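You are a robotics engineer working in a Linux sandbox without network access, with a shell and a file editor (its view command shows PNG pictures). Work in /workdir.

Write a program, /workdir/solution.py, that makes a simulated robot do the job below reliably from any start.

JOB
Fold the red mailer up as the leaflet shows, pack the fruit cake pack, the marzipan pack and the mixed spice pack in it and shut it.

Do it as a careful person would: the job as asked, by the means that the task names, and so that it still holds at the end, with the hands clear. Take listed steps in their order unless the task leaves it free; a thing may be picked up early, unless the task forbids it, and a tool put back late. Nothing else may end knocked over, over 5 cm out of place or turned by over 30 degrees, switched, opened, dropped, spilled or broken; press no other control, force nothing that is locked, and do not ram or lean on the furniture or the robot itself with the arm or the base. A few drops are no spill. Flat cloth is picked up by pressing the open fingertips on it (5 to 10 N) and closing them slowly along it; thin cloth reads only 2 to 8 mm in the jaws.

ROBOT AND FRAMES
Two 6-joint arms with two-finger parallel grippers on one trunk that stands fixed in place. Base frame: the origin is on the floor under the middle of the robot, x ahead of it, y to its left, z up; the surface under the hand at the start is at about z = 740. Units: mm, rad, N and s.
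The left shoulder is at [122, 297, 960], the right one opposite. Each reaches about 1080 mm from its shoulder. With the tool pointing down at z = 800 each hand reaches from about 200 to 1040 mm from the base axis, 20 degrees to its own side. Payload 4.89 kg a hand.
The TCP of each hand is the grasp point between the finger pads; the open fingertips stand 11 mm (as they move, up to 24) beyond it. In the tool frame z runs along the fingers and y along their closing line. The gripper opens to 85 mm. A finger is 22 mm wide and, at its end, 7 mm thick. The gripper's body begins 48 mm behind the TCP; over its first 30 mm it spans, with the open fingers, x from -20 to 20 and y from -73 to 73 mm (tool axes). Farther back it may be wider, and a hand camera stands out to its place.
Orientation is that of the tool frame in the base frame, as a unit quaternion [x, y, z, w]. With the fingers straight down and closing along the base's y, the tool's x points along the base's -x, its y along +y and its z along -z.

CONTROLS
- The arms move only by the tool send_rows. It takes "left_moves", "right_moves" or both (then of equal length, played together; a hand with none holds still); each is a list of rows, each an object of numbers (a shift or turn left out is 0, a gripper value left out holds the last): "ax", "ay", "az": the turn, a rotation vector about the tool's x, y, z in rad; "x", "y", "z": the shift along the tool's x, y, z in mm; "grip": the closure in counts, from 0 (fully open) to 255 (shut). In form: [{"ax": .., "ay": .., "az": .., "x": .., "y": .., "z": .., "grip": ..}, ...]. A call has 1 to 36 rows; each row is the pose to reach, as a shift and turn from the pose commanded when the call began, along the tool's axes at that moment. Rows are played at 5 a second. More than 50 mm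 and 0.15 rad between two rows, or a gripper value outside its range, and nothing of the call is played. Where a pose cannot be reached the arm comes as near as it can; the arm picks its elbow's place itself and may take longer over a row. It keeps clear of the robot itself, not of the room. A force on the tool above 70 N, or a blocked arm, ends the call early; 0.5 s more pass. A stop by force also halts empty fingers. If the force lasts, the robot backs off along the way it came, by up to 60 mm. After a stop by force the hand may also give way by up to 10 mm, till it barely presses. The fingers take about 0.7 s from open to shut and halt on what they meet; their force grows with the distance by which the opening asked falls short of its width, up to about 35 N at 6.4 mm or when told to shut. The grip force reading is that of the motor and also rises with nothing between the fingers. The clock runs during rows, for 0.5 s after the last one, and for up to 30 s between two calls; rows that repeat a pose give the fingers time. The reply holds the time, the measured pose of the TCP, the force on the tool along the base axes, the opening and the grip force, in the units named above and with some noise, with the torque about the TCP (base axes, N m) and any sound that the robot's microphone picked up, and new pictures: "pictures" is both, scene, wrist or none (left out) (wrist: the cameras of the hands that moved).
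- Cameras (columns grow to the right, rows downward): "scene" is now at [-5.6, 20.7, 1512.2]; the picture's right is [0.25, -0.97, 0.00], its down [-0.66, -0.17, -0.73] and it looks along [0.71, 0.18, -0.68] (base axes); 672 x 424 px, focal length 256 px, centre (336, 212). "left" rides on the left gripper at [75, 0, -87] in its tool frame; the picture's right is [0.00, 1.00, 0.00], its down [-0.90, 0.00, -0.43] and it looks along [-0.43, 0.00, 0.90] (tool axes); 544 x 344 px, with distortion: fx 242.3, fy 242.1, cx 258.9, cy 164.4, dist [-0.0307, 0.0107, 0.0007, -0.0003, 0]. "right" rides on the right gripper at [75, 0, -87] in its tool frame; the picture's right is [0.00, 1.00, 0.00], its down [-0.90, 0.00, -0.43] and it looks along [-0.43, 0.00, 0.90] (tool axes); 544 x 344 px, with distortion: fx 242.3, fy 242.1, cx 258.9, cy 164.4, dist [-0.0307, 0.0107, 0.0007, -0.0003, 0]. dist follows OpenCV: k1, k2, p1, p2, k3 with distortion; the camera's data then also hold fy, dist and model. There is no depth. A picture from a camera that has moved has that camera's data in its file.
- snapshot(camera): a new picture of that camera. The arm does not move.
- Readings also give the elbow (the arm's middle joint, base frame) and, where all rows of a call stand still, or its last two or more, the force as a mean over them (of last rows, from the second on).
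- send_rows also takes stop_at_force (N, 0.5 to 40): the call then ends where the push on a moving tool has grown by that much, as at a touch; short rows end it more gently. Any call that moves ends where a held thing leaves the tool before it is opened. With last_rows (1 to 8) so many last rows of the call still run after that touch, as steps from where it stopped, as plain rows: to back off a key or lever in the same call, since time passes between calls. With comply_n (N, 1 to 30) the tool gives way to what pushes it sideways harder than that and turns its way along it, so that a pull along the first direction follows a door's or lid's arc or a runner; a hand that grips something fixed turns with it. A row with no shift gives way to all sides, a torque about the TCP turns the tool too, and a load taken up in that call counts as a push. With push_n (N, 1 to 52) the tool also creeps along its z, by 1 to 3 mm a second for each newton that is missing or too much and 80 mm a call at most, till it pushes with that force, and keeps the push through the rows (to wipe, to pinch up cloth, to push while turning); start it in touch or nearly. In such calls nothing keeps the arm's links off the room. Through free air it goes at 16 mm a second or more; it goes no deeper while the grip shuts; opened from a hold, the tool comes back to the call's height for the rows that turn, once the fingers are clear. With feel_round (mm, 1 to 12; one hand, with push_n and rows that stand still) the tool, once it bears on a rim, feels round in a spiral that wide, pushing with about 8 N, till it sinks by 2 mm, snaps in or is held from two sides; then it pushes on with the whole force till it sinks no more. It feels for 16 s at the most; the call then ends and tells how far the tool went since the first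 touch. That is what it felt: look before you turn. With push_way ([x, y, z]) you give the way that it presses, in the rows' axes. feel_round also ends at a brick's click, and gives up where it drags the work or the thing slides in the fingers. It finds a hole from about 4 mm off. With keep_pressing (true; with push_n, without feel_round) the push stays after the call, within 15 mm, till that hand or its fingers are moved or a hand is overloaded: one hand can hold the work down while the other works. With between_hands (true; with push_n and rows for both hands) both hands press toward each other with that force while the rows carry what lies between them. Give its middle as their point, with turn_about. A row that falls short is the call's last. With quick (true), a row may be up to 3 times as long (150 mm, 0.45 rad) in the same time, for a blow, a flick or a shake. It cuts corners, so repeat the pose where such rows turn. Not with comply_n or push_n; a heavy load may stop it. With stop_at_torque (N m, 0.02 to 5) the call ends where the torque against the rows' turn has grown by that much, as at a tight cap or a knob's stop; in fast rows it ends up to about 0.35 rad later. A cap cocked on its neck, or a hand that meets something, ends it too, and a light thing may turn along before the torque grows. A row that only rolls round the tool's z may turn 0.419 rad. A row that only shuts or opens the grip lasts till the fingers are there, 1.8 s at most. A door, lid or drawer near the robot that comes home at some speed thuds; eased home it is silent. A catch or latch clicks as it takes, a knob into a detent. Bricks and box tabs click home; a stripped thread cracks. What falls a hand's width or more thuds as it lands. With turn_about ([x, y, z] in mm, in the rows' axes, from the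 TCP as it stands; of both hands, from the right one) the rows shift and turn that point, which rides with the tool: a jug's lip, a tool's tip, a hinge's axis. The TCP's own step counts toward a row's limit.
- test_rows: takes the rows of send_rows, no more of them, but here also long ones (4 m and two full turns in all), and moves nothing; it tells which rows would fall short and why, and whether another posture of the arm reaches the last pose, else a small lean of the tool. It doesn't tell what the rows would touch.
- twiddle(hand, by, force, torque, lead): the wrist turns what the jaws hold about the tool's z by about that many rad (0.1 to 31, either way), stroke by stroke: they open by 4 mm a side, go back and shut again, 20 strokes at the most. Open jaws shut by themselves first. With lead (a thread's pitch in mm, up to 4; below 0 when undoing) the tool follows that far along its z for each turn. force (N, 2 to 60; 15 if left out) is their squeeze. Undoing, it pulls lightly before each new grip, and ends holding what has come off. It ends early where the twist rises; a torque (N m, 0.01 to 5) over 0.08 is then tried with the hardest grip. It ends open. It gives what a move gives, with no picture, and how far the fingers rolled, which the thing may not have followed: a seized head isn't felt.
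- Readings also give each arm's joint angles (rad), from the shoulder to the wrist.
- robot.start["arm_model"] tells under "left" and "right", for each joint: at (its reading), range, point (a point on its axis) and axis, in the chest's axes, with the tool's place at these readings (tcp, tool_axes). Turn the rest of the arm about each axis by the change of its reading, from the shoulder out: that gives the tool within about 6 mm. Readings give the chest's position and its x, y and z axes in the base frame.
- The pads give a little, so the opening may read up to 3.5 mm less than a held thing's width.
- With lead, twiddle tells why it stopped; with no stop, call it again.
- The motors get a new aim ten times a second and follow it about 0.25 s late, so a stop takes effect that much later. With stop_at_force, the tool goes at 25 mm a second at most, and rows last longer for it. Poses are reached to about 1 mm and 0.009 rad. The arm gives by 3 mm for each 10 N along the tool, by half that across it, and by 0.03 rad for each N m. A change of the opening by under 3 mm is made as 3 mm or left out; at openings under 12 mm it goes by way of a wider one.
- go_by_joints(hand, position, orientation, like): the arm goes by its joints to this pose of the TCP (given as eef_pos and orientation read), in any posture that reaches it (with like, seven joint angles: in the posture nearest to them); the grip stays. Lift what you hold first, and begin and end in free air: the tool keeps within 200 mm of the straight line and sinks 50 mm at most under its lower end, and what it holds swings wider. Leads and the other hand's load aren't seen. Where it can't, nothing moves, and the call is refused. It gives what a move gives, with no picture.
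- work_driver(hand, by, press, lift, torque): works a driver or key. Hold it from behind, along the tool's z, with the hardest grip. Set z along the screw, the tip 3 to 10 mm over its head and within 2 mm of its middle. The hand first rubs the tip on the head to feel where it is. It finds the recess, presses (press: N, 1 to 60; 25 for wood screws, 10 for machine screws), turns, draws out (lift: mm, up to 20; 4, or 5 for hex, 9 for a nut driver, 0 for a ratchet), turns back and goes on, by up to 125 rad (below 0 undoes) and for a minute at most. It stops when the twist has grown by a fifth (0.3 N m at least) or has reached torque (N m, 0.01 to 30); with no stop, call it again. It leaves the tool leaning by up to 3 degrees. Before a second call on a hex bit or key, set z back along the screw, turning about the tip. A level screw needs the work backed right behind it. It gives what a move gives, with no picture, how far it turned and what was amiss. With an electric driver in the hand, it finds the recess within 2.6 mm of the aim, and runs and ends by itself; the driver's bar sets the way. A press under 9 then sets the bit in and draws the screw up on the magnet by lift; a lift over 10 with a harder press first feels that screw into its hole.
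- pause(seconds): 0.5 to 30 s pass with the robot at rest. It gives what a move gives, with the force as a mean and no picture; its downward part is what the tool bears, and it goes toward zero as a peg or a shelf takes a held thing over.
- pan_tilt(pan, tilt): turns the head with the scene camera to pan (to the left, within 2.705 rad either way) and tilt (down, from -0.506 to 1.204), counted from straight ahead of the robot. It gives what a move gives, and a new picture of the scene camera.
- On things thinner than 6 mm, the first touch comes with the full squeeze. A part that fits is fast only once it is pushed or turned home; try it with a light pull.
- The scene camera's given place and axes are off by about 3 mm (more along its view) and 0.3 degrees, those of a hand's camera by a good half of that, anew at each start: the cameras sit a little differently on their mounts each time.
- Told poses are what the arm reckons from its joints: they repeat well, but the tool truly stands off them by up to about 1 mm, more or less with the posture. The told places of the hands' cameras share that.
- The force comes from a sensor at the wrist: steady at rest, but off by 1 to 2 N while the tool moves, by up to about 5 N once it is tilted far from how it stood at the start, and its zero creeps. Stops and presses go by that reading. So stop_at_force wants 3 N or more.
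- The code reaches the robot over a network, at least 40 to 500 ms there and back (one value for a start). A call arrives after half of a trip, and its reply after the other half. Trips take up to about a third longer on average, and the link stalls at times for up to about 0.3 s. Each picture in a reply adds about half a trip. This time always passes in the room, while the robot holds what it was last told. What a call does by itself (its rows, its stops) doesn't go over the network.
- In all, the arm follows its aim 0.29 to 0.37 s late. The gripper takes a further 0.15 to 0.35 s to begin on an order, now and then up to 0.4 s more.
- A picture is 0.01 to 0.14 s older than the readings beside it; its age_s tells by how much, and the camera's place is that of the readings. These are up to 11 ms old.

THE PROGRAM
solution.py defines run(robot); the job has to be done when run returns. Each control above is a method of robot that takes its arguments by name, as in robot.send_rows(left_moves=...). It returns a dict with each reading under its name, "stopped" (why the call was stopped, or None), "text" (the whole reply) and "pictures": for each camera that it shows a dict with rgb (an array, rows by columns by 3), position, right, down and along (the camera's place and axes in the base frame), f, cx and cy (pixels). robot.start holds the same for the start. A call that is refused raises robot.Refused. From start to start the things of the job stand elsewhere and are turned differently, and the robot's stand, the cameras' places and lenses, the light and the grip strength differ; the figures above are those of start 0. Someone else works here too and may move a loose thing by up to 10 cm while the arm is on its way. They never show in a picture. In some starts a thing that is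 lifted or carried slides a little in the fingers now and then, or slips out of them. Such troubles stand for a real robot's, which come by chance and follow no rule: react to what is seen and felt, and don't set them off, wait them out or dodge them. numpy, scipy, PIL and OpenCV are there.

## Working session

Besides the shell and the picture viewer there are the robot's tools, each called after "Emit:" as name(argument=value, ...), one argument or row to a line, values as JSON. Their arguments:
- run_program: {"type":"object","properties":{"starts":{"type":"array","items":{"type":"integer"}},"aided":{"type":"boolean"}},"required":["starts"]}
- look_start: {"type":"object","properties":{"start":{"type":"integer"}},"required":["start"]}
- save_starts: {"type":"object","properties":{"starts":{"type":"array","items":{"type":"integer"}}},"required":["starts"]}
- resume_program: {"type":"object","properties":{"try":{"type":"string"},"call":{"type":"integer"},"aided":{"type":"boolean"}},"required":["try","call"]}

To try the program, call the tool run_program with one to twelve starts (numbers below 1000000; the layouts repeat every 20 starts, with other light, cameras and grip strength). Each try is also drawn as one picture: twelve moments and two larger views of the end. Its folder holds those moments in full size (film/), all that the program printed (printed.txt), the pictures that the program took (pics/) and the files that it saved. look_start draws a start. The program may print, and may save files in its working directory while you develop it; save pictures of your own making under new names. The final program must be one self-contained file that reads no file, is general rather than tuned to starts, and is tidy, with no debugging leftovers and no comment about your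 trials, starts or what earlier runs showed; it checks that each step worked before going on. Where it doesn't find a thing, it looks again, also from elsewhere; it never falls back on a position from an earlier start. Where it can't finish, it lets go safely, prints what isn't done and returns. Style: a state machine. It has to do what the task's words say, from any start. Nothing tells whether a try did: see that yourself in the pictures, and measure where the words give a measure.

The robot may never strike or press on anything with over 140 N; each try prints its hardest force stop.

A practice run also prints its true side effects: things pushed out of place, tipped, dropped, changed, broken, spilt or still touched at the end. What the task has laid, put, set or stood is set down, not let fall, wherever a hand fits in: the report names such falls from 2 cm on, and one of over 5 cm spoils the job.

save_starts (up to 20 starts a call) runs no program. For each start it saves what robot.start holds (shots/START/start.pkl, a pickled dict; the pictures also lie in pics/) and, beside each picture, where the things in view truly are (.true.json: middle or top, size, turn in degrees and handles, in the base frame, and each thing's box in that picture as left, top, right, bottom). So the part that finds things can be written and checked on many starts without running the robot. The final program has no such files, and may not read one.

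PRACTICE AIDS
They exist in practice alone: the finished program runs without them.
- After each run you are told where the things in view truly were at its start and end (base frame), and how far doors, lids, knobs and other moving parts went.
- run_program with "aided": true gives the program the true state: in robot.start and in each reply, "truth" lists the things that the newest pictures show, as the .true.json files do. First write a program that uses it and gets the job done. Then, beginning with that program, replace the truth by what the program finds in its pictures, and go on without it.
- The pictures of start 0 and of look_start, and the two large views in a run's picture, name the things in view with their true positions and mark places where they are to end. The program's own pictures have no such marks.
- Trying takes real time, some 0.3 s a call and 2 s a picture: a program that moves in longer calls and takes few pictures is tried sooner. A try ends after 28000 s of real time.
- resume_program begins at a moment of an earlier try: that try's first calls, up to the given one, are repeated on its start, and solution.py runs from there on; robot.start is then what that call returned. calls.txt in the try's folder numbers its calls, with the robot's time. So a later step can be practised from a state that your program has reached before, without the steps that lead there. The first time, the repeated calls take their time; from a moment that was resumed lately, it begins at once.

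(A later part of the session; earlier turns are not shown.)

```bash
cd /workdir; cat src/f_pack.py src/h_job.py; cat dev/dbg.py
```

```text
# For each pack: where it is set down in the mailer, where it is pushed from there, and its turn.
STOWAGE = {SPICE: ((24, -12), (52, -12), 90), MARZIPAN: ((-14, 0), (-14, 32), 0), CAKE: ((-22, -15), (-22, -15), 0)}


class Grasp:
    """A way to hold a pack: where the camera points seen from its length, and the tilt towards the camera."""

    def __init__(self, hand, camera, tilt):
        self.hand, self.camera, self.tilt = hand, camera, tilt

    def span(self, pack):
        return pack.size[1] if self.camera % 180 == 0 else pack.size[0]

    def opening(self, pack):
        return min(85.0, self.span(pack) + 26)

    def pose(self, pack):
        """The pose in which the fingertips stand beside the pack. The cake is held high, to clear the front wall."""
        camera, tilt = heading(pack.yaw + self.camera), np.radians(self.tilt)
        axes = tool(camera, camera, self.tilt)
        height = (19.0 if pack.name == CAKE and not self.tilt else 6.0) + FACE * np.sin(tilt)
        tips = pack.foot + UP * height - camera * np.tan(tilt) * (pack.size[2] - height) / 2
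        return Pose(tips + axes[:, 2] * draw_back(self.span(pack)), axes)


class Packer(Workplace):
    """The moves that handle the packs."""

    def grasps(self, pack, for_packing=False):
        """The grasps that the arms can take, the better ones first."""
        hands = sorted(HANDS, key=lambda hand: np.linalg.norm(self.rig.arm[hand].foot - pack.foot))
        ways = [(0, 180)] if for_packing or pack.name == CAKE else [(0, 180), (90, 270)]
        neighbours = room(footprint([other_pack.sheets()[0][0] for other_pack in self.packs.values()
                                     if other_pack.name != pack.name]) == 0)
        for tilt in (0,) if for_packing else (0, 20, 32, 42):
            for cameras in ways:
                for hand in hands:
                    home = self.rig.arm[hand].foot - pack.foot
                    camera = max(cameras, key=lambda angle: heading(pack.yaw + angle) @ home)
                    grasp = Grasp(hand, camera, tilt)
                    pose = grasp.pose(pack)
                    fingers = [pose.tip + pose.axes[:, 1] * sign * (grasp.opening(pack) / 2 + 4) for sign in (1, -1)]
                    if lookup(neighbours, fingers).min() >= 15 and all(
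                            self.suits(hand, pose.moved(UP * lift), bend) for lift, bend in ((0, 0.35), (70, 0.2))):
                        yield grasp

    def take(self, name, grasp):
        """Looks at a pack from close by, and picks it up gently."""
        rig, hand, before = self.rig, grasp.hand, self.packs[name]
        self.make_way(other(hand))
        hover = rig.arm[hand].raised(grasp.pose(before), TABLE + 110).gripping(counts(grasp.opening(before)))
        views = self.look({hand: hover}, 240 if self.box.folds["back wall"] > 20 else 130, "wrist")
        if not self.spot_pack(name, views, before.foot):
            self.search(name)
            raise Setback(f"the {name} was not where it had been")
        pack = self.packs[name]
        pack.yaw = before.yaw + wrap(pack.yaw - before.yaw, 180)
        if np.linalg.norm(pack.foot - before.foot) > 30 or abs(pack.yaw - before.yaw) > 25:
            raise Setback(f"the {name} has been moved")
        pose, span = grasp.pose(pack), grasp.span(pack)
        rig.move(hand, pose.moved(UP * 55), pose.moved(UP * 32))
        if not rig.move(hand, pose, step=8, stop_at_force=5):
            raise Setback(f"the fingers met the {name}")
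        rig.move(hand, pose.gripping(counts(span - 2.4)), dwell=5)
        if abs(rig.width(hand) - span) > 3 or rig.reply[hand + "_finger_force"] < 2:
            rig.move(hand, pose.gripping(counts(grasp.opening(pack))), dwell=3)
            raise Setback(f"the {name} is not in the fingers")
        self.held = pack, grasp
        rig.move(hand, pose.moved(UP * 36), step=15)

    def still_held(self):
        if self.held and self.rig.reply[self.held[1].hand + "_finger_force"] < 1.5:
            self.held = None
        return self.held is not None

    def set_down(self, place):
        """Lowers the pack from over that place until it stands, and lets go of it."""
        if not self.still_held():
            raise Setback(f"the {place.name} has slipped out")
        rig, grasp = self.rig, self.held[1]
        pose = grasp.pose(place)
        rig.move(grasp.hand, pose.moved(UP * 26), step=25)
        rig.move(grasp.hand, pose.moved(-UP * 0.5), step=5, stop_at_force=4)
        now = rig.aim[grasp.hand]
        if now.tip[2] > pose.tip[2] + 14:
            raise Setback(f"something is under the {place.name}")
        rig.move(grasp.hand, now.gripping(counts(grasp.span(place) + 5)), dwell=3)
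        self.held, self.packs[place.name] = None, place
        rig.reach(grasp.hand, pose.moved(UP * 30), pose.moved(UP * 68), step=25)

    def put(self, place):
        """Carries the pack, low over the table, to another place on it."""
        hand, pose = self.held[1].hand, self.held[1].pose(place)
        lift = 36 if self.box.folds["front wall"] < 20 else 70
        self.rig.move(hand, *self.rig.route(hand, pose.moved(UP * lift), pose.tip[2] + lift - TABLE), step=35)
        self.set_down(place)

    def parking(self, pack, grasp, free):
        """The nearest of the free places at which the pack can be set down, and picked up again for packing."""
        arm, free = self.rig.arm[grasp.hand], free - pack.radius
        for other_pack in self.packs.values():
            if other_pack.name != pack.name:
                free = np.minimum(free, distance_to(other_pack.foot) - 125)
        cells = PLAN[(free > 0) & (distance_to(arm.foot) < 850) & (distance_to(arm.foot) > 450)][::3]
        costs = np.linalg.norm(cells - pack.foot[:2], axis=1) + 0.5 * np.linalg.norm(cells - self.spot[:2], axis=1)
        for cell in cells[np.argsort(costs)][::5][:40]:
            place = Pack(pack.name, (*cell, TABLE), bearing(arm.foot[:2] - cell) - grasp.camera)
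            if self.suits(grasp.hand, grasp.pose(place), 0.5) and any(self.grasps(place, for_packing=True)):
                return place
        return None

    def park(self, name, free):
        for grasp in self.grasps(self.packs[name]):
            place = self.parking(self.packs[name], grasp, free)
            if place:
                self.take(name, grasp)
                self.put(place)
                return
        raise Trouble(f"the {name} cannot be moved to a free place")

    def stow(self, name, grasp):
        """Takes a pack round the side of the mailer, under the lid's flaps, and sets it on the floor."""
        self.take(name, grasp)
        rig, box, hand = self.rig, self.box, grasp.hand
        (u, v), _, crosswise = STOWAGE[name]
        camera = box.way(0, -1) if crosswise else box.way(side_of(hand), 0)
        place = Pack(name, box.at(u, v, CARD), bearing(camera) - grasp.camera)
        pose = grasp.pose(place)
        far, deep = box.local(self.packs[name].foot)
        side = np.sign(far)

        def over(at_u, at_v, lift):
            return pose.moved(box.at(at_u, at_v, lift) - place.foot)

        if abs(far) < 230:
            rig.move(hand, rig.aim[hand].moved(box.at(side * 230, deep) - box.at(far, deep)), step=35)
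        rig.move(hand, *rig.route(hand, over(side * 190, -45, 36), 0), over(side * 165, -45, 77), over(u, -45, 77),
                 over(u, v, 77), step=35)
        self.set_down(place)

    def nudge(self, hand, name):
        """Pushes a pack along the floor, to where the open fingers would not fit between it and the wall."""
        rig, box, pack = self.rig, self.box, self.packs[name]
        start, goal, crosswise = STOWAGE[name]
        way = box.way(*np.subtract(goal, start))
        opening, reach = (0, BACK) if crosswise else (26, FACE)
        behind = way * (pack.size[1] / 2 + reach) - UP * 5
        first = Pose(pack.foot - behind - way * 5, tool(box.way(0, -1)), counts(opening))
        last = first.moved(way * (5 + way @ (box.at(*goal) - pack.foot)))
        rig.reach(hand, *[first.moved(UP * 66)] * 4, first.moved(UP * 26))
        if rig.move(hand, first, step=5, stop_at_force=4):
            rig.move(hand, last, last, last.moved(-way * 4), step=7)
        rig.reach(hand, rig.aim[hand].moved(UP * 66), step=25)

    def overlook(self, hand):
        """Views of the mailer's floor from straight above."""
        rig, box = self.rig, self.box
        now = rig.aim[hand]
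        rig.move(hand, now.moved(box.way(0, -1) * max(0.0, box.local(now.tip)[1] + 45)))
        return self.look({hand: Pose(box.at(0, -45, 170), tool(box.way(side_of(hand), 0)), OPEN)}, 170)

    def inside(self, name, views):
        """The pack, if the views show it on the floor of the mailer."""
        return find_pack(views, name, footprint(self.box.corners()[:1]) > 0, TABLE + CARD)


def work_spot(table, arms):
    """The place on the table at which both arms have the most room round the mailer."""
    right, left = (distance_to(arms[hand].foot) for hand in ("right", "left"))
    margin = np.min([table.inside - 95, (865 - right) / 2, (left - 570) / 2, (735 - left) / 2,
                     (table.clear - 310) / 2], axis=0)
    score = np.minimum(margin, 12) - distance_to(vec(690, 160)) / 20
    return vec(*PLAN[np.unravel_index(score.argmax(), score.shape)], TABLE)


def carry_stages(box, centre, yaw, table):
    """Places that lead the mailer to a new one: the short or the long way round, whichever keeps off the leaflet."""
    short = wrap(yaw - box.yaw)
    share = np.linspace(0.0, 1.0, 13)
    early, late = np.minimum(2 * share, 1), np.maximum(2 * share - 1, 0)
    options = []
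    for turning in (short, short - 360 * np.sign(short)):
        for delay, (moves, turns) in enumerate(((share, share), (early, late), (late, early))):
            stages = [box.placed(box.centre + (centre - box.centre) * moved, box.yaw + turning * turned)
                      for moved, turned in zip(moves, turns)]
            gaps = np.array([lookup(table.clear, np.vstack(stage.corners())).min() for stage in stages])
            options.append((np.maximum(50 - gaps, 0).sum() + abs(turning) / 4 + 5 * delay, stages))
    return min(options, key=lambda option: option[0])[1]


class Job(Closer, Packer):
    """The state machine. Each state does one step, checks it, and names the state that follows."""

    # For each state: how often it may be entered, and what is left undone if the job ends there.
    STATES = {
        "survey": (3, "finding the mailer and the packs"),
        "clear_table": (22, "making room round the mailer"),
        "fetch": (9, "drawing the mailer within reach"),
        "front_wall": (14, "folding the front wall"),
        "move_to_spot": (6, "moving the mailer to the work spot"),
        "back_wall": (6, "folding the back wall"),
        "turn_to_front": (5, "turning the mailer to the front"),
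        "ears": (7, "folding the ears"),
        "outer_walls": (8, "raising the outer walls"),
        "inner_walls": (6, "locking the inner walls"),
        "lid_flaps": (9, "folding the lid's wings and tuck flap"),
        "pack": (14, "packing"),
        "shut": (4, "shutting the lid"),
    }

    def __init__(self, robot):
        super().__init__(robot)
        self.locked, self.packed = [], []

    def run(self, state="survey"):
        visits, shaken = Counter(), False
        while state != "done":
            visits[state] += 1
            try:
                if visits[state] > self.STATES[state][0]:
                    raise Trouble("it did not work in several attempts")
                if shaken:
                    self.recover()
                state, shaken = getattr(self, state)(), False
            except (Setback, self.rig.robot.Refused) as setback:
                print(f"Setback in {self.STATES[state][1]}: {setback}")
                shaken = True
            except Trouble as trouble:
                self.give_up(state, trouble)
                return
        print("The mailer is folded, packed and shut.")

    def withdraw(self):
        """Sets down what is held, and lifts both hands off the work."""
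        rig = self.rig
        if self.still_held():
            pack, grasp = self.held
            rig.move(grasp.hand, rig.aim[grasp.hand].moved(UP * max(0.0, TABLE + 95 - rig.aim[grasp.hand].tip[2])))
            self.put(pack)
        for hand in HANDS:
            if rig.measured(hand).tip[2] < TABLE + 190:
                self.release(hand, 60 if rig.width(hand) > 0.8 else 0)

    def recover(self):
        self.withdraw()
        if self.box:
            self.spot_packs(self.observe())

    def give_up(self, state, trouble):
        steps = [step for _, step in self.STATES.values()][list(self.STATES).index(state):]
        print(f"Stopped because {trouble}. Not done: {', '.join(steps)}.")
        try:
            self.withdraw()
            for hand in HANDS:
                self.make_way(hand)
        except (Setback, self.rig.robot.Refused) as setback:
            print(f"The hands could not be drawn back all the way: {setback}")

    def spot_packs(self, views):
        """Notes where the views show loose packs to have been moved to."""
        for name, before in list(self.packs.items()):
            if name not in self.packed and self.spot_pack(name, views, before.foot):
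                if np.linalg.norm(self.packs[name].foot - before.foot) < 20:
                    self.packs[name] = before

    def at_spot(self, yaw):
        return np.linalg.norm(self.box.centre - self.spot) < 25 and abs(wrap(self.box.yaw - yaw)) < 8

    def within_reach(self, least):
        """The nearest place, at least that far off, at which the hands get at the front wall."""
        box, towards = self.box, bearing(self.spot - self.box.centre)
        for length in range(least, 320, 20):
            for swing in (0, -20, 20, -40, 40, -60, 60) if length else (0,):
                place = box.placed(box.centre + heading(towards + swing) * length, box.yaw)
                steady = lookup(self.table.inside, [place.centre, place.at(0, 52)]).min() > 70
                if (steady or not length) and self.front_wall_plan(place):
                    return place
        raise Trouble("there is no place at which both hands reach the front wall")

    def elbow_room(self):
        """For each cell of the plan, how far it is from where the mailer and the hands will pass."""
        start = self.within_reach(0) if self.box.folds["front wall"] < 68 else self.box
        stages = [self.box, *carry_stages(start, self.spot, LID_TO_RIGHT, self.table)]
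        swept = footprint([corners for stage in stages for corners in stage.corners()])
        return np.minimum(room(swept == 0) - 40, distance_to(self.spot) - 262)

    def confirm(self, hand):
        """Makes sure that the mailer was not moved while the other hand went to hold it."""
        before = self.box
        self.observe([hand])
        shift = np.linalg.norm(self.box.centre - before.centre) + 2 * abs(wrap(self.box.yaw - before.yaw))
< truncated lines 294-300 >
...self.views(self.rig.robot.start)
        box, support = find_blank(views)
        for pan in (0.5, 0.0, -0.4):
            if support > 0.8:
                break
            for hand in HANDS:
                self.make_way(hand)
            views += self.views(self.rig.robot.pan_tilt(pan=pan, tilt=0.75))
            box, support = find_blank(views)
        if support <= 0.8:
            raise Trouble("the flat mailer is nowhere to be seen")
        self.table, self.box = Table(views), box
        self.spot = work_spot(self.table, self.rig.arm)
        views += self.observe()
        for name in PACK_SIZES:
            if not self.spot_pack(name, views):
                self.search(name)
        return "clear_table"

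    def clear_table(self):
        """Parks the packs that lie in the way or out of easy reach."""
        gap = self.elbow_room()
        for name, pack in self.packs.items():
            if lookup(gap, pack.sheets()[0][0]).min() < 0 or not any(self.grasps(pack, for_packing=True)):
                self.park(name, np.min([gap - 8, self.table.inside - 12, self.table.clear - 30], axis=0))
                self.spot_packs(self.observe())
                return "clear_table"
        return "front_wall" if self.box.folds["front wall"] < 68 and self.box.folds["back wall"] < 20 else "move_to_spot"

    def fetch(self):
        shift = self.within_reach(20).centre - self.box.centre
        self.make_way("right")
        self.drag(unit(shift) * min(np.linalg.norm(shift) + 12, 70))
        self.spot_packs(self.observe())
        return "clear_table"

    def front_wall(self):
        plan = self.front_wall_plan(self.box)
        if plan is None:
            return "fetch"
        hand, axes, holder = plan
        self.hold(other(hand), holder, 35)
        self.confirm(hand)
        self.expected = {"front wall": 85, "left front ear": -16, "right front ear": -16}
        self.fold_front_wall(hand, axes)
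        self.let_go(other(hand))
        self.spot_packs(self.observe())
        return "clear_table"

    def move_to_spot(self):
        if self.at_spot(LID_TO_RIGHT):
            return "back_wall"
        self.make_way("right")
        self.carry(carry_stages(self.box, self.spot, LID_TO_RIGHT, self.table))
        self.spot_packs(self.observe())
        return "clear_table"

    def back_wall(self):
        angle = self.box.folds["back wall"]
        if angle > 62:
            return "turn_to_front"
        if not self.at_spot(LID_TO_RIGHT):
            return "move_to_spot"
        if angle < 24:
            self.expected = {"back wall": 38, "front wall": 77}
            self.crease_back_wall()
        else:
            self.expected = {"back wall": 74, "lid": -27}
            self.fold_back_wall()
        self.observe()
        return "back_wall"

    def turn_to_front(self):
        if self.at_spot(FRONT_FACING):
            return "ears"
        self.make_way("right")
        self.carry(carry_stages(self.box, self.spot, FRONT_FACING, self.table))
        self.observe()
        return "turn_to_front"

    def ears(self):
        for hand in ("right", "left"):
            ends = [end for end in ("back", "front") if self.box.folds[f"{hand} {end} ear"] < 76]
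            if ends:
                self.hold_base(other(hand))
                for end in ends:
                    self.expected[f"{hand} {end} ear"] = 92
                    self.fold_ear(hand, end)
                self.let_go(other(hand))
                self.observe()
                return "ears"
        return "outer_walls"

    def outer_walls(self):
        for hand in ("left", "right"):
            if self.box.folds[f"{hand} outer wall"] < 35:
                self.hold_base(other(hand))
                self.expected = {f"{hand} outer wall": 52, f"{hand} inner wall": 21}
                self.raise_side(hand)
                self.let_go(other(hand))
                self.observe()
                return "outer_walls"
        return "inner_walls"

    def lock(self, hand):
        """Rolls one side in, and notes that its panels stand square if its tabs click."""
        panels = [f"{hand} {name}" for name in ("outer wall", "wall top", "inner wall", "front ear", "back ear")]
        self.expected = dict(zip(panels, (85, 55, 100)))
        if not self.roll_side(hand):
            raise Setback(f"the tabs of the {hand} wall did not click")
        square = dict.fromkeys([*panels, "front wall", "back wall"], 90.0)
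        self.box, self.expected = self.box.folded(square), {}
        self.springy = [name for name in self.springy if name not in square]
        self.locked.append(hand)

    def inner_walls(self):
        if len(self.locked) == 2:
            return "lid_flaps"
        if self.locked:
            self.steady("right")
        else:
            self.square_walls("left")
            self.lock("right")
            self.rig.reach("left", self.rig.aim["left"].moved(UP * 80), loose=True)
            self.observe(["left"])
        self.lock("left")
        for hand in HANDS:
            self.release(hand, 36)
        self.observe()
        return "inner_walls"

    def lid_flaps(self):
        folds = self.box.folds
        hand = next((hand for hand in ("right", "left") if folds[f"{hand} lid wing"] < 78), None)
        if hand:
            self.hold_floor(other(hand))
            self.expected = {f"{hand} lid wing": 88}
            if folds[f"{hand} lid wing"] < 40:
                self.swing_wing(hand)
            self.squeeze_wing(hand)
        elif folds["tuck flap"] < 48:
            hand = "left"
            self.hold_floor(other(hand))
            self.expected = {"tuck flap": 64}
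            self.fold_tuck(hand)
        else:
            return "pack"
        self.rig.reach(hand, *self.rig.route(hand, self.lookout(hand), 200))
        self.let_go(other(hand))
        self.spot_packs(self.observe())
        return "lid_flaps"

    def pack(self):
        name = next((name for name in STOWAGE if name not in self.packed), None)
        if name is None:
            self.observe()
            return "shut"
        if name not in self.packs:
            self.search(name)
        grasp = next(self.grasps(self.packs[name], for_packing=True), None)
        if np.all(np.abs(self.box.local(self.packs[name].foot)) < (HALF_LENGTH, HALF_WIDTH)):
            hand = "right"
            self.make_way("left")
        elif grasp is None:
            self.park(name, np.min([distance_to(self.spot) - 230, self.table.inside - 12, self.table.clear - 30], axis=0))
            return "pack"
        else:
            hand = grasp.hand
            self.stow(name, grasp)
        for _ in range(3):
            views = self.overlook(hand)
            self.measure(views)
            pack = self.inside(name, views)
            if pack is None:
                del self.packs[name]
                raise Setback(f"the {name} is not in the mailer")
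            self.packs[name] = pack
            start, goal, _ = STOWAGE[name]
            if np.subtract(goal, start) @ (goal - self.box.local(pack.foot)) <= 4 * np.linalg.norm(np.subtract(goal, start)):
                break
            self.nudge(hand, name)
        self.packed.append(name)
        return "pack"

    def shut(self):
        if self.box.folds["lid"] < 72:
            self.steady("right")
            self.expected = {"lid": 90, "tuck flap": 90}
            self.close_lid("left")
            self.let_go("right")
        level_with_walls = self.press_lid("left")
        self.rig.wait(5.0)
        self.expected["lid"] = 90
        self.observe()
        return "done" if level_with_walls and self.box.folds["lid"] > 80 else "shut"


def run(robot):
    Job(robot).run()


# ---- development harness ----
import sys, time, pickle, base64, zlib, traceback
np.set_printoptions(precision=1, suppress=True, linewidth=200)
FALLBACK, MAX_SETBACKS, STOP_AT, SKIP = False, 6, None, ('run', 'play', 'move', 'reach', 'push', 'wait', 'call', 'send_rows', 'pause', '<module>', 'pan_tilt')
def short(k):
    for a, b in (('red mailer ', ''), ('left ', 'L'), ('right ', 'R'), ('wall top', 'top'), (' wall', ''), ('front ear', 'fe'), ('back ear', 'be'), ('lid wing', 'wing'), (' flap', '')): k = k.replace(a, b)
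    return k
class Spy:
    def __init__(s, robot, n=0):
        s.robot, s.start, s.Refused, s.n, s.T, s.shown, s.t, s.fresh = robot, robot.start, robot.Refused, n, {}, {}, 0, set()
        s.f = open('trace.txt', 'w'); s.take(robot.start); s.cpu = time.process_time()
    def log(s, *a): print(*a, file=s.f, flush=True)
    def take(s, r):
        out = []; s.fresh = set()
        for t in r.get('truth') or []:
            k = t['name']; s.T[k] = t; s.fresh.add(k)
            if 'now' in t:
                if abs(t['now'] - s.shown.get(k, 0)) > 1.5: s.shown[k] = t['now']; out.append(f"{short(k)}={t['now']:.0f}")
            elif k == 'red mailer' or k in PACK_SIZES:
                v = np.r_[t['centre'], t['yaw'], t['tilt']]
                if np.abs(v - s.shown.get(k, 0)).max() > 1.1: s.shown[k] = v; out.insert(0, f"{k.split()[-2 if k in PACK_SIZES else -1][:4]}({' '.join(f'{x:.0f}' for x in v[:4 + (v[4] > 0)])})")
        return ' '.join(out)
    def call(s, name, kw):
        f, names = sys._getframe(2), []
        while f and f.f_code.co_name != 'run':
            if f.f_code.co_name not in SKIP and f.f_code.co_name not in names: names.append(f.f_code.co_name)
            f = f.f_back
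        cpu = time.process_time() - s.cpu
        try: r = getattr(s.robot, name)(**kw)
        except s.Refused as e: s.log('REFUSED', e); raise
        s.n += 1; s.t = r['time_s']; s.cpu = time.process_time()
        hands = [h for h in HANDS if h + '_moves' in kw]
        opt = ''.join(h[0].upper() for h in hands) + str(len(kw[hands[0] + '_moves'])) if hands else name
        if kw.get('pictures') or name == 'pan_tilt': opt += ' pics'
        if 'push_n' in kw: opt += f" p{kw['push_n']:.0f}"
        ex = [re.sub(r'stopped in |; the commanded.*|the ', '', l)[:110] for l in r['text'].split('\n') if l and not l.startswith(('left_', 'right_', 'chest', 'head', 'time_s', 'left joints', 'right joints', 'stops so', 'picture', 'scene', 'left:', 'right:'))]
        F = ' '.join(h[0] + str(np.round(r[h + '_ft_force']).astype(int).tolist()).replace(' ', '') for h in HANDS if np.linalg.norm(r[h + '_ft_force']) > 4.5)
        W = ' '.join(f"w{r[h + '_gripper_width']:.0f}{'/%.1f' % r[h + '_finger_force'] if r[h + '_finger_force'] > 1 else ''} z{Rig.measured(type('X', (), {'reply': r}), h).tip[2] - 740:.0f}" for h in hands[:1])
        s.log(s.n, f'{s.t:.0f}s', '/'.join(names[:2][::-1]), opt, W, F, s.take(r), f'cpu{cpu:.0f}' if cpu > 3 else '', ex or '')
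        return r
    def send_rows(s, **kw): return s.call('send_rows', kw)
    def pause(s, **kw): return s.call('pause', kw)
    def pan_tilt(s, **kw): return s.call('pan_tilt', kw)
    def box(s):
        m = s.T['red mailer']
        return Mailer(vec(*m['centre'][:2], 740), m['yaw'], {k[11:]: t['now'] for k, t in s.T.items() if 'now' in t and 'mailer' in k})
class Abort(Exception): pass
def freeze(job):
    b = job.box
    return dict(table=job.table and vars(job.table), box=b and (b.centre, b.yaw, b.folds), spot=job.spot, packs={k: (p.foot, p.yaw) for k, p in job.packs.items()},
                rest={k: v for k, v in vars(job).items() if k not in ('table', 'box', 'spot', 'packs', 'rig', 'spy', 'held', 'setbacks') and not callable(v)}, T=job.spy.T)
def thaw(job, d):
    job.table = Table.__new__(Table); vars(job.table).update(d['table']); job.box = Mailer(*d['box']); job.spot = d['spot']
    job.packs = {k: Pack(k, *v) for k, v in d['packs'].items()}; vars(job).update(d['rest']); job.spy.T = d['T'] | job.spy.T
class Dev(Job):
    def __init__(s, robot, n=0):
        s.spy = Spy(robot, n); super().__init__(s.spy); s.setbacks = 0
        for name in s.STATES: setattr(s, name, s.traced(name, getattr(s, name)))
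    def traced(s, name, f):
        def call():
            if name == STOP_AT: raise Abort(name)
            s.spy.log(f'== {name} after call {s.spy.n}')
            open(f'state_{s.spy.n}.pkl', 'wb').write(zlib.compress(pickle.dumps(freeze(s))))
            try: return f()
            except (Setback, Trouble) as e:
                s.spy.log('!!', name, repr(e)[:200]); s.setbacks += 1
                if s.setbacks > MAX_SETBACKS: raise Abort(repr(e))
                raise
        return call
    def measure(s, views, anywhere=False):
        guess = s.box; exp = dict(s.expected); t0 = time.process_time()
        open(f'fit_{s.spy.n}.pkl', 'wb').write(pickle.dumps((guess.centre, guess.yaw, guess.folds, s.springy, exp, s.spy.T, s.spy.fresh)))
        ok = super().measure(views, anywhere)
        if 'red mailer' not in s.spy.T:
            s.spy.log('   fit', ok, s.box.centre[:2], f'{s.box.yaw:.1f}', {short(k): round(s.box.folds[k]) for k in s.springy}); return ok
        true = s.spy.box(); d = true.local(s.box.centre); a = wrap(s.box.yaw - true.yaw)
        off = {k: (round(s.box.folds[k]), round(true.folds[k])) for k in PANELS if abs(s.box.folds[k] - true.folds[k]) > 4}
        bad = {k: v[1] for k, v in off.items() if abs(v[0] - v[1]) > 12 and 'red mailer ' + k in s.spy.fresh}
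        wrong = not ok or np.linalg.norm(d) > 6 or abs(a) > 3 or bad
        s.spy.log('   fit', ok, d, f'{a:.1f}', {short(k) + '?' * ('red mailer ' + k not in s.spy.fresh): v for k, v in off.items()}, f'{time.process_time() - t0:.1f}s', 'WRONG' if wrong else '')
        if FALLBACK and wrong and (ok or anywhere) and 'red mailer' in s.spy.fresh:
            s.box = s.box.folded(s.expected).placed(true.centre, s.box.yaw - a).folded({k: true.folds[k] for k in PANELS if 'red mailer ' + k in s.spy.fresh})
            s.springy, s.expected = list(dict.fromkeys([*s.springy, *s.expected])), {}
            return True
        return ok
    def report(s, tag, name, pack):
        t = s.spy.T.get(name)
        s.spy.log('  ', tag, name.split()[-2], None if pack is None else (pack.foot[:2] - t['centre'][:2], round(wrap(pack.yaw - t['yaw'], 180), 1)) if t else (pack.foot[:2], round(pack.yaw)),
                  s.box.local(pack.foot) if pack is not None and tag == 'inside' else '')
    def spot_pack(s, name, views, near=None):
        ok = super().spot_pack(name, views, near); s.report('pack', name, s.packs[name] if ok else None); return ok
    def inside(s, name, views):
        pack = super().inside(name, views); s.report('inside', name, pack); return pack
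def run(robot):
    job = Dev(robot, RESUME[0] if 'RESUME' in globals() else 0)
    try:
        if 'RESUME' in globals():
            thaw(job, pickle.loads(zlib.decompress(base64.b64decode(RESUME[2])))); job.run(RESUME[1])
        else: job.run()
    except Abort as e: print('abort', e)
    except Exception: print(traceback.format_exc()[-900:]); job.spy.log(traceback.format_exc())
    print('calls', job.spy.n, 'time', job.spy.t)
```

```bash
cd /workdir; cat src/e_fold.py src/g_lid.py; sed -n 120,132p src/h_job.py
```

```text
# Angle of the back wall, and how far from its crease the finger bears.
BACK_PATH = ((26, 180), (48, 172), (62, 150), (74, 105), (86, 60), (98, 46), (112, 46), (126, 46), (140, 46), (153, 46))
# Angle of an ear, how far its wall gives, and the tilt and swing of the tool.
EAR_PATH = ((0, 0, 45, 0), (25, 5, 45, 0), (50, 8, 45, 0), (75, 8, 42, 5), (100, 4, 38, 10), (120, -3, 34, 15),
            (140, -7, 30, 20), (158, -9, 28, 22))
# Distances of the inner and the outer pad from the middle of the mailer, and their height.
ROLL_PATH = ((180, 240, 86), (135, 195, 97), (100, 160, 106), (86, 146, 110), (65, 125, 97), (59, 119, 75),
             (57.5, 115, 61.5), (59, 110, 52), (61, 103, 41), (66, 98, 30), (72, 97, 23), (78, 96, 17))


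class Folder(Workplace):
    """The moves that fold the mailer into a tray."""

    def holding(self, hand, box, u, v, tilt):
        """Pose for pressing on the base, leaning to the hand's own side."""
        for swing in (0, 15, 30, 45):
            out = turn(UP, -swing * side_of(hand)) @ own_side(hand)
            pose = Pose(box.at(u, v, CARD + FACE * np.sin(np.radians(tilt))), leaning(out, tilt), SHUT)
            if self.suits(hand, pose, 0.5):
                return pose
        return None

    def bear_down(self, hand, pose, force, way=-UP):
        """Presses on from just above the pose and keeps pressing."""
        self.rig.push(hand, way, force, keep_pressing=True, dwell=1)
        if abs(self.rig.measured(hand).tip[2] - pose.tip[2]) > 9:
            raise Setback(f"the {hand} hand did not come down on the mailer")

    def hold(self, hand, pose, force):
        if pose is None:
            raise Setback(f"the {hand} hand cannot reach the mailer")
        rig = self.rig
        rig.reach(hand, *rig.route(hand, pose.backed(130).moved(UP * 20), 0), pose.moved(UP * 20), pose.moved(UP * 4))
        self.bear_down(hand, pose, force)

    def hold_base(self, hand):
        self.hold(hand, self.holding(hand, self.box, side_of(hand) * 22, -3, 35), 25)

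    def let_go(self, hand):
        self.rig.reach(hand, self.rig.aim[hand].moved(UP * 35), step=20)
        self.rig.reach(hand, self.rig.aim[hand].backed(130))

    def prise(self, hand, hinge, out, length, axes, force):
        """Lifts a flat flap by the friction on its edge until its crease takes a set, and comes down before the edge."""
        rig = self.rig
        start = Pose(hinge + out * (length + FACE + 6), axes, SHUT)
        rig.reach(hand, *rig.route(hand, start.moved(UP * 15), 120), start.moved(UP * 3))
        if lookup(self.table.inside, start.tip) > 25:
            rig.push(hand, -UP, 5, dwell=3)
            start = rig.aim[hand].moved(UP * 0.6)
        rig.move(hand, start)
        rig.push(hand, -out, force, dwell=8)
        for low, high in ((0, 12), (12, 32), (32, 54)):
            now = rig.aim[hand].moved(-arc(length, out, low))
            rig.push(hand, -arc(1.0, out, low * 1.4), force,
                     *[now.moved(arc(length, out, angle)) for angle in np.linspace(low, high, 7)[1:]])
        rig.reach(hand, Pose((*start.tip[:2], rig.aim[hand].tip[2]), axes).moved(out * 8), start.moved(UP * 12 + out * 8))

    def front_wall_plan(self, box):
        """The hand that folds the front wall, its axes, and the other hand's pose. None if they cannot reach."""
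        out = box.way(0, -1)
        for hand in HANDS:
            sign = 1.0 if box.way(1, 0) @ own_side(hand) > 0 else -1.0
            holder = out @ own_side(hand) > -0.3 and self.holding(other(hand), box, -22 * sign, 30, 45)
            if not holder or level(holder.axes[:, 2]) @ out < -0.26:
                continue
            for camera in (out, -out):
                places = ((-22 * sign, -140, 0), (35 * sign, -140, 0), (35 * sign, -28, 45))
                if all(self.suits(hand, Pose(box.at(*place), tool(camera))) for place in places) and self.pinches([box]):
                    return hand, tool(camera), holder
        return None

    def fold_front_wall(self, hand, axes):
        rig, box, out = self.rig, self.box, self.box.way(0, -1)
        side = box.way(1, 0) @ own_side(hand)
        hinge = box.at(40 * side, -HALF_WIDTH)
        line = [(66, 3), (54, 3), (47, 14), (38, 24), (20, 34), (0, 38)]
        path = [Pose(hinge + out * (ahead + FACE) + UP * height, axes, SHUT) for ahead, height in line]
        bend = [box.folded({"front wall": angle}).point("front wall", 40 * side, -HALF_WIDTH - 44)
                for angle in (105, 122, 140, 158)]
        path += [Pose(point + out * (FACE + 1) + UP, axes) for point in bend]
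        if box.folds["front wall"] < 16:
            self.prise(hand, box.at(-22 * np.sign(side), -HALF_WIDTH), out, 57.3, axes, 16)
        else:
            rig.reach(hand, *rig.route(hand, path[0].moved(UP * 10), 120))
        rig.move(hand, *path, step=15)
        rig.wait(4.0)
        rig.reach(hand, *path[-2:-7:-1], path[-6].moved(out * 15 + UP * 60))

    def drag(self, shift):
        """Draws the flat mailer along by pressing on it. It follows the finger about half way."""
        rig, home = self.rig, level(self.rig.arm["left"].foot - self.box.centre)
        pose = Pose(self.box.at(0, 45, CARD + FACE * np.sin(np.radians(25))) - shift / 2, tool(home, home, 25), SHUT)
        self.hold("left", pose, 14)
        rig.push("left", -UP, 14, rig.aim["left"].moved(2 * shift), step=12)
        self.let_go("left")

    def pinches(self, stages):
        """Poses in which the left hand takes the mailer by its front wall through these places, if it can."""
        arm = self.rig.arm["left"]

        def pinch(stage, sign, tilt=0.0, lift=0.0):
            pose = Pose(stage.at(0, -HALF_WIDTH, 18), tool(stage.way(sign, 0)))
            return pose.turned(stage.at(0, -HALF_WIDTH), stage.way(1, 0), tilt).moved(UP * lift)

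        for sign in (1, -1):
            path = [pinch(stages[0], sign), pinch(stages[0], sign, 0, 1), *(pinch(stage, sign, 24, 9) for stage in stages),
                    pinch(stages[-1], sign, 8, 3), pinch(stages[-1], sign)]
            if all(arm.reaches(pose) for pose in path) and np.abs(np.diff([arm.solve(p)[-1] for p in path])).max() < 2:
                return path
        return None

    def take_front_wall(self, pose):
        rig, box = self.rig, self.box
        above = pose.moved(box.way(0, -1) * 32 * np.cos(np.radians(box.folds["front wall"]))).gripping(counts(56))
        rig.reach("left", *rig.route("left", above.moved(UP * 70), 240), above.moved(UP * 52))
        if not rig.move("left", above.moved(UP * 20), pose, stop_at_force=8):
            raise Setback("the fingers did not get over the front wall")
        rig.move("left", pose.gripping(SHUT), dwell=4, loose=True)
        if not 0.8 < rig.width("left") < 7:
            raise Setback("the front wall is not in the fingers")

    def leave_front_wall(self):
        now = self.rig.aim["left"].gripping(counts(50))
        away = now.moved(self.box.way(0, -1) * 6)
        self.rig.reach("left", now, away, away, away.moved(UP * 80), loose=True)

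    def carry(self, stages):
        """Carries the mailer by its front wall through as many of these places as the wrist allows."""
        for count in range(len(stages), 1, -1):
            path = self.pinches(stages[:count])
            if path:
                break
        else:
            raise Trouble("the left hand cannot carry the mailer")
        self.take_front_wall(path[0])
        self.rig.move("left", *path[1:4], step=25, swing=0.11)
        self.box = stages[count - 1]
        self.rig.move("left", *path[4:], step=25, swing=0.11)
        self.leave_front_wall()

    def crease_back_wall(self):
        """The right hand pins the back wall while the left one lifts the base against it."""
        rig, box = self.rig, self.box
        out, across = box.way(0, 1), box.way(1, 0)
        front, back = (box.at(0, v, CARD / 2) for v in (-HALF_WIDTH, HALF_WIDTH))
        self.take_front_wall(Pose(box.at(0, -HALF_WIDTH, 18), tool(across)))
        self.hold("right", Pose(box.at(0, 104, CARD + FACE * np.sin(np.radians(50))), tool(out, out, 50), SHUT), 30)
        start = rig.aim["left"]
        path = [start.turned(front, across, angle * 0.65).turned(back, across, -angle) for angle in range(0, 85, 7)]
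        rig.move("left", *path, step=20)
        rig.wait(4.0)
        rig.move("left", *path[-2:6:-1], step=25)
        self.let_go("right")
        rig.reach("right", rig.aim["right"].moved(out * 110))
        rig.move("left", *path[6::-1], step=25)
        self.leave_front_wall()

    def fold_back_wall(self):
        """Presses the back wall over from behind, beginning at the lid."""
        rig, box, out = self.rig, self.box, self.box.way(0, 1)
        axes = tool(out, out, 50)
        path = [box.folded({"back wall": angle, "lid": 0.0}).touching("back wall", 0, HALF_WIDTH + radius, axes)
                for angle, radius in BACK_PATH]
        rig.reach("right", *rig.route("right", Pose(box.at(0, 300, 70), axes, SHUT), 200))
        self.hold("left", self.holding("left", box, 0, -3, 31), 35)
        rig.move("right", *path, step=12)
        rig.wait(4.0)
        rig.reach("right", *path[-2:-6:-1], path[-5].moved(out * 45), path[-5].moved(out * 150 + UP * 40), step=25)
        self.let_go("left")

    def fold_ear(self, hand, end):
        """Folds an ear well past square, so that it springs back to square."""
        rig, box, side = self.rig, self.box, side_of(hand)
        ear, wall, sign = f"{hand} {end} ear", f"{end} wall", 1.0 if end == "back" else -1.0
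        out, path = box.way(side, 0), []
        for angle, give, tilt, swing in EAR_PATH:
            axes = leaning(turn(UP, -swing * side * (end == "back")) @ out, tilt)
            bent = box.folded({ear: angle, wall: box.folds[wall] + give})
            path.append(bent.touching(ear, side * 131, sign * (HALF_WIDTH + 22), axes))
        outside = path[0].moved(box.way(0, sign) * 34 - out * 6).gripping(SHUT)
        rig.reach(hand, outside.moved(out * 60 + UP * 70), outside.moved(out * 25), outside)
        rig.move(hand, *path, step=15)
        rig.wait(4.0)
        rig.reach(hand, *path[-2:2:-1], path[3].moved(out * 50 + UP * 20), step=25)

    def raise_side(self, hand):
        """Stands an outer wall up against the ears."""
        rig, box, side = self.rig, self.box, side_of(hand)
        out, hinge = box.way(side, 0), box.at(side * HALF_LENGTH, 0)
        axes = leaning(out, 45)
        path = [Pose(hinge + out * ahead + UP * 9.5, axes, SHUT) for ahead in (140, 89)]
        path += [Pose(hinge + UP * CARD / 2 + arc(82, out, angle) - axes[:, 0] * FACE, axes) for angle in range(24, 106, 9)]
        if box.point(f"{hand} inner wall", side * 212.7, 0)[2] < TABLE + 13:
            self.prise(hand, hinge + out * WALL_HEIGHT, out, 61.2, tool(-out), 11)
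        rig.reach(hand, path[0])
        rig.move(hand, *path[1:], step=9)
        rig.wait(2.0)
        rig.reach(hand, *path[-2:-6:-1], path[-5].moved(out * 35), path[-5].moved(out * 70 + UP * 60), step=25)

    def square_walls(self, hand):
        """Bears on both ears of one side and draws them together, which stands the front and back walls up."""
        rig, box, side = self.rig, self.box, side_of(hand)
        pose = Pose(box.at(side * 88, 0, 66 - draw_back(80)), tool(box.way(-side, 0)), counts(80))
        rig.reach(hand, *rig.route(hand, pose.moved(UP * 25), 200))
        rig.reach(hand, pose.moved(UP * 4), pose, dwell=2, loose=True)
        rig.push(hand, -UP, 10, dwell=2, loose=True)
        rig.push(hand, -UP, 18, rig.aim[hand].gripping(counts(66)), dwell=2, keep_pressing=True, loose=True)

    def straddle(self, hand, inner, outer, height):
        """Pose, leaning to the front, with the pads that far from the middle and their low corners that high."""
        box, opening = self.box, outer - inner
        axes = tool(box.way(0, -1), box.way(0, -1), 40)
        corner = box.at(side_of(hand) * (inner + outer) / 2, 20, height)
        return Pose(corner - FACE * axes[:, 0] + axes[:, 2] * draw_back(opening), axes, counts(opening))

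    def roll_side(self, hand):
        """Rolls an inner wall over the ears and presses it down until its tabs click. Tells whether they did.

        The hand then keeps hold of the wall.
        """
        rig, clicks = self.rig, self.rig.clicks
        path = [self.straddle(hand, *stage) for stage in ROLL_PATH]
        rig.reach(hand, *rig.route(hand, path[0], 170))
        rig.move(hand, *path[1:4], step=12, loose=True)
        rig.move(hand, *path[4:], step=5, loose=True)
        for height in (12, 8, 14, 8, 11):
            pinch = self.straddle(hand, 86.5, 93.5, height)
            rig.move(hand, pinch.gripping(SHUT), dwell=7, loose=True)
            rig.move(hand, *[pinch.gripping(counts(14))] * 2, pinch, dwell=3, loose=True)
            rig.push(hand, -UP, 52, dwell=6, loose=True)
            if rig.clicks == clicks:
                rig.move(hand, rig.aim[hand].moved(-UP * 6), step=2, dwell=6, loose=True)
            if rig.clicks > clicks:
                rig.push(hand, -UP, 15, rig.aim[hand].gripping(SHUT), keep_pressing=True, dwell=3, loose=True)
                return True
            rig.reach(hand, rig.aim[hand].moved(UP * 40).gripping(counts(26)), step=12, dwell=2, loose=True)
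        return False

    def release(self, hand, opening):
        rig = self.rig
        rig.move(hand, rig.aim[hand].moved(UP * 2).gripping(counts(opening)), dwell=3, loose=True)
        rig.reach(hand, rig.measured(hand).backed(30).moved(UP * 70), loose=True)


# Place of the fingertips along the lid and before it, their opening, and how far the lid gives.
SQUEEZE_PATH = ((122, 26, 56, 0), (100, 26, 56, 1), (88, 28, 56, 2), (74, 30, 54, 2), (63, 29, 40, 4), (52, 18.5, 21, 5))


class Closer(Folder):
    """The moves that fold the lid's flaps and shut the mailer."""

    def steady(self, hand):
        """Presses on the top of a side wall, clear of the lid's way."""
        rig, box, side = self.rig, self.box, side_of(hand)
        out = box.way(side, 0)
        axes = tool(out, out, 25)
        pose = Pose(box.at(side * HALF_LENGTH, -8, WALL_HEIGHT + CARD) + axes[:, 0] * 3, axes, SHUT)
        rig.reach(hand, *rig.route(hand, pose.backed(60), 170), pose.backed(6))
        self.bear_down(hand, pose, 38, unit(-UP - out * 0.25))

    def hold_floor(self, hand):
        """Presses on the floor of the tray, leaning out over the side wall."""
        rig, box, side = self.rig, self.box, side_of(hand)
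        pose = Pose(box.at(-side * 8, -12, CARD + 3), tool(box.way(0, -1), box.way(side, 0), 22), SHUT)
        rig.reach(hand, *rig.route(hand, pose.backed(90), 190), pose.backed(15), pose.moved(UP * 4))
        self.bear_down(hand, pose, 32)

    def fork(self, hand, wide, path):
        """Slips the fingers over a flap, and takes it through the poses with a little play."""
        rig = self.rig
        rig.reach(hand, *rig.route(hand, wide.backed(55), wide.tip[2] + 70 - TABLE))
        rig.move(hand, wide, step=25)
        rig.move(hand, wide.towards(path[0], 0.5).gripping(counts(28)), *[path[0].gripping(counts(14))] * 2, path[0],
                 dwell=3, step=15, loose=True)
        rig.move(hand, *path[1:], step=20, swing=0.11, loose=True)
        rig.wait(3.0)
        back = len(path) // 2
        rig.move(hand, *path[-2:back - 1:-1], loose=True)
        wide = path[back].gripping(counts(36))
        rig.reach(hand, wide, wide, wide, wide.backed(55), loose=True)

    def swing_wing(self, hand):
        """Swings a wing of the lid to just past square."""
        box, side, wing = self.box, side_of(hand), f"{hand} lid wing"
        path = []
        for angle in np.linspace(0, 110, 9):
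            stage = box.folded({"back wall": 90, "lid": -10, wing: angle})
            across, along = stage.frame(wing)[0].T[:2]
            fingers, camera = (side * across * np.cos(a) + along * np.sin(a) for a in np.radians((215, -55)))
            path.append(Pose(stage.point(wing, side * 103, 184), aiming(fingers, camera), counts(6)))
        self.fork(hand, Pose(box.point(wing, side * 103, 188), path[0].axes, counts(55)), path)

    def squeeze_wing(self, hand):
        """Squeezes a wing against the lid, so that it springs back nearly to square."""
        rig, box, side = self.rig, self.box, side_of(hand)
        path = []
        for u, front, opening, give in SQUEEZE_PATH:
            stage = box.folded({"lid": box.folds["lid"] + give})
            along, ahead = box.folded({"back wall": 90, "lid": -12}).frame("lid")[0].T[1:]
            fingers = turn(ahead, side * 25) @ box.way(-side, 0)
            tip = stage.point("lid", side * u, 178) + ahead * (front - opening / 2) + fingers * draw_back(opening)
            path.append(Pose(tip, aiming(fingers, -along), counts(opening)))
        rig.reach(hand, *rig.route(hand, path[0].backed(20), 0), path[0])
        rig.move(hand, *path[1:], step=9, loose=True)
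        rig.wait(4.0)
        wide = path[-1].gripping(counts(66))
        rig.reach(hand, wide, wide, wide.backed(90), step=25, loose=True)

    def fold_tuck(self, hand):
        """Swings the tuck flap forwards, pushing the lid back meanwhile."""
        box, side = self.box, side_of(hand)
        rest, path = box.folds["lid"] + box.folds["back wall"] - 90, []
        for pitch in np.linspace(0, 84, 9):
            lid = rest + (-32 - rest) * pitch / 84
            stage = box.folded({"back wall": 90, "lid": lid, "tuck flap": pitch - lid})
            axes = turn(box.way(1, 0), pitch) @ tool(box.way(side, 0))
            path.append(Pose(stage.point("tuck flap", side * 46, 250), axes, counts(6)))
        self.fork(hand, Pose(box.point("tuck flap", side * 46, 257), path[0].axes, counts(60)), path)

    def astride(self, hand, rear, front):
        """Pose with the fingertips at two points, one before the other."""
        y = unit(front - rear)
        x = self.box.way(side_of(hand), 0)
        z = np.cross(x, y)
        z *= -np.sign(z[2])
        opening = np.linalg.norm(front - rear)
        return Pose((rear + front) / 2 + z * draw_back(opening), np.column_stack([x, np.cross(z, x), z]), counts(opening))

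    def close_lid(self, hand):
        """Brings the lid down with one finger while the other steers the tuck flap in behind the front wall."""
        rig, box, u = self.rig, self.box, -side_of(hand) * 18
        rest, ahead = box.folds["tuck flap"], box.way(0, -1)

        def outside(lid, name, v, gap=0.0, tuck=0.0):
            stage = box.folded({"lid": lid, "tuck flap": tuck})
            return stage.point(name, u, v) - stage.frame(name)[0][:, 2] * (CARD / 2 + gap)

        def wide(lid, rise):
            rear = outside(lid, "lid", 215)
            return self.astride(hand, rear, rear + arc(80, ahead, rise))

        clear = min(box.folds["lid"] - 12, 30)
        path = [wide(clear, max(14, clear))] + [wide(lid, rise) for lid, rise in ((8, 10), (20, 22), (30, 30)) if lid > clear]
        for lid, tuck, v, gap in ((40, rest, 265, 12), (47, rest + 4, 265, 1), (50, 80, 265, 0), (52, 97, 265, 0),
                                  (55, 114, 263, 0), (62, 114, 259, 0), (67, 113, 254, 0), (73, 107, 250, 0)):
            path.append(self.astride(hand, outside(lid, "lid", 210, 1), outside(lid, "tuck flap", v, gap, tuck)))
        rig.reach(hand, *rig.route(hand, path[0].moved(UP * 60), 260))
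        rig.move(hand, *path, step=12, swing=0.1, loose=True)
        rear = [outside(lid, "lid", 212) for lid in (75, 78, 84, 90)]
        rig.move(hand, *[self.astride(hand, point, point + arc(opening, ahead, rise))
                         for point, opening, rise in zip(rear, (44, 50, 50, 50), (-20, -5, 0, 0))], step=5, loose=True)
        rig.wait(3.0)
        rig.reach(hand, rig.aim[hand].moved(UP * 50), loose=True)

    def press_lid(self, hand):
        """Presses the lid home. Tells whether it went down level with the walls."""
        rig, box = self.rig, self.box
        pose = Pose(box.at(0, -38, WALL_HEIGHT + 10), tool(box.way(side_of(hand), 0)), SHUT)
        rig.reach(hand, *rig.route(hand, pose.moved(UP * 70), 0), dwell=2)
        rig.move(hand, pose, step=8)
        rig.push(hand, -UP, 16, dwell=20)
        height = rig.measured(hand).tip[2] - TABLE
        rig.reach(hand, pose.moved(UP * 90))
        return height < WALL_HEIGHT + 7
        swept = footprint([corners for stage in stages for corners in stage.corners()])
        return np.minimum(room(swept == 0) - 40, distance_to(self.spot) - 262)

    def confirm(self, hand):
        """Makes sure that the mailer was not moved while the other hand went to hold it."""
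        before = self.box
        self.observe([hand])
        shift = np.linalg.norm(self.box.centre - before.centre) + 2 * abs(wrap(self.box.yaw - before.yaw))
        if shift > 14:
            raise Setback("the mailer has been moved")
        if shift < 5:
            self.box = before
```

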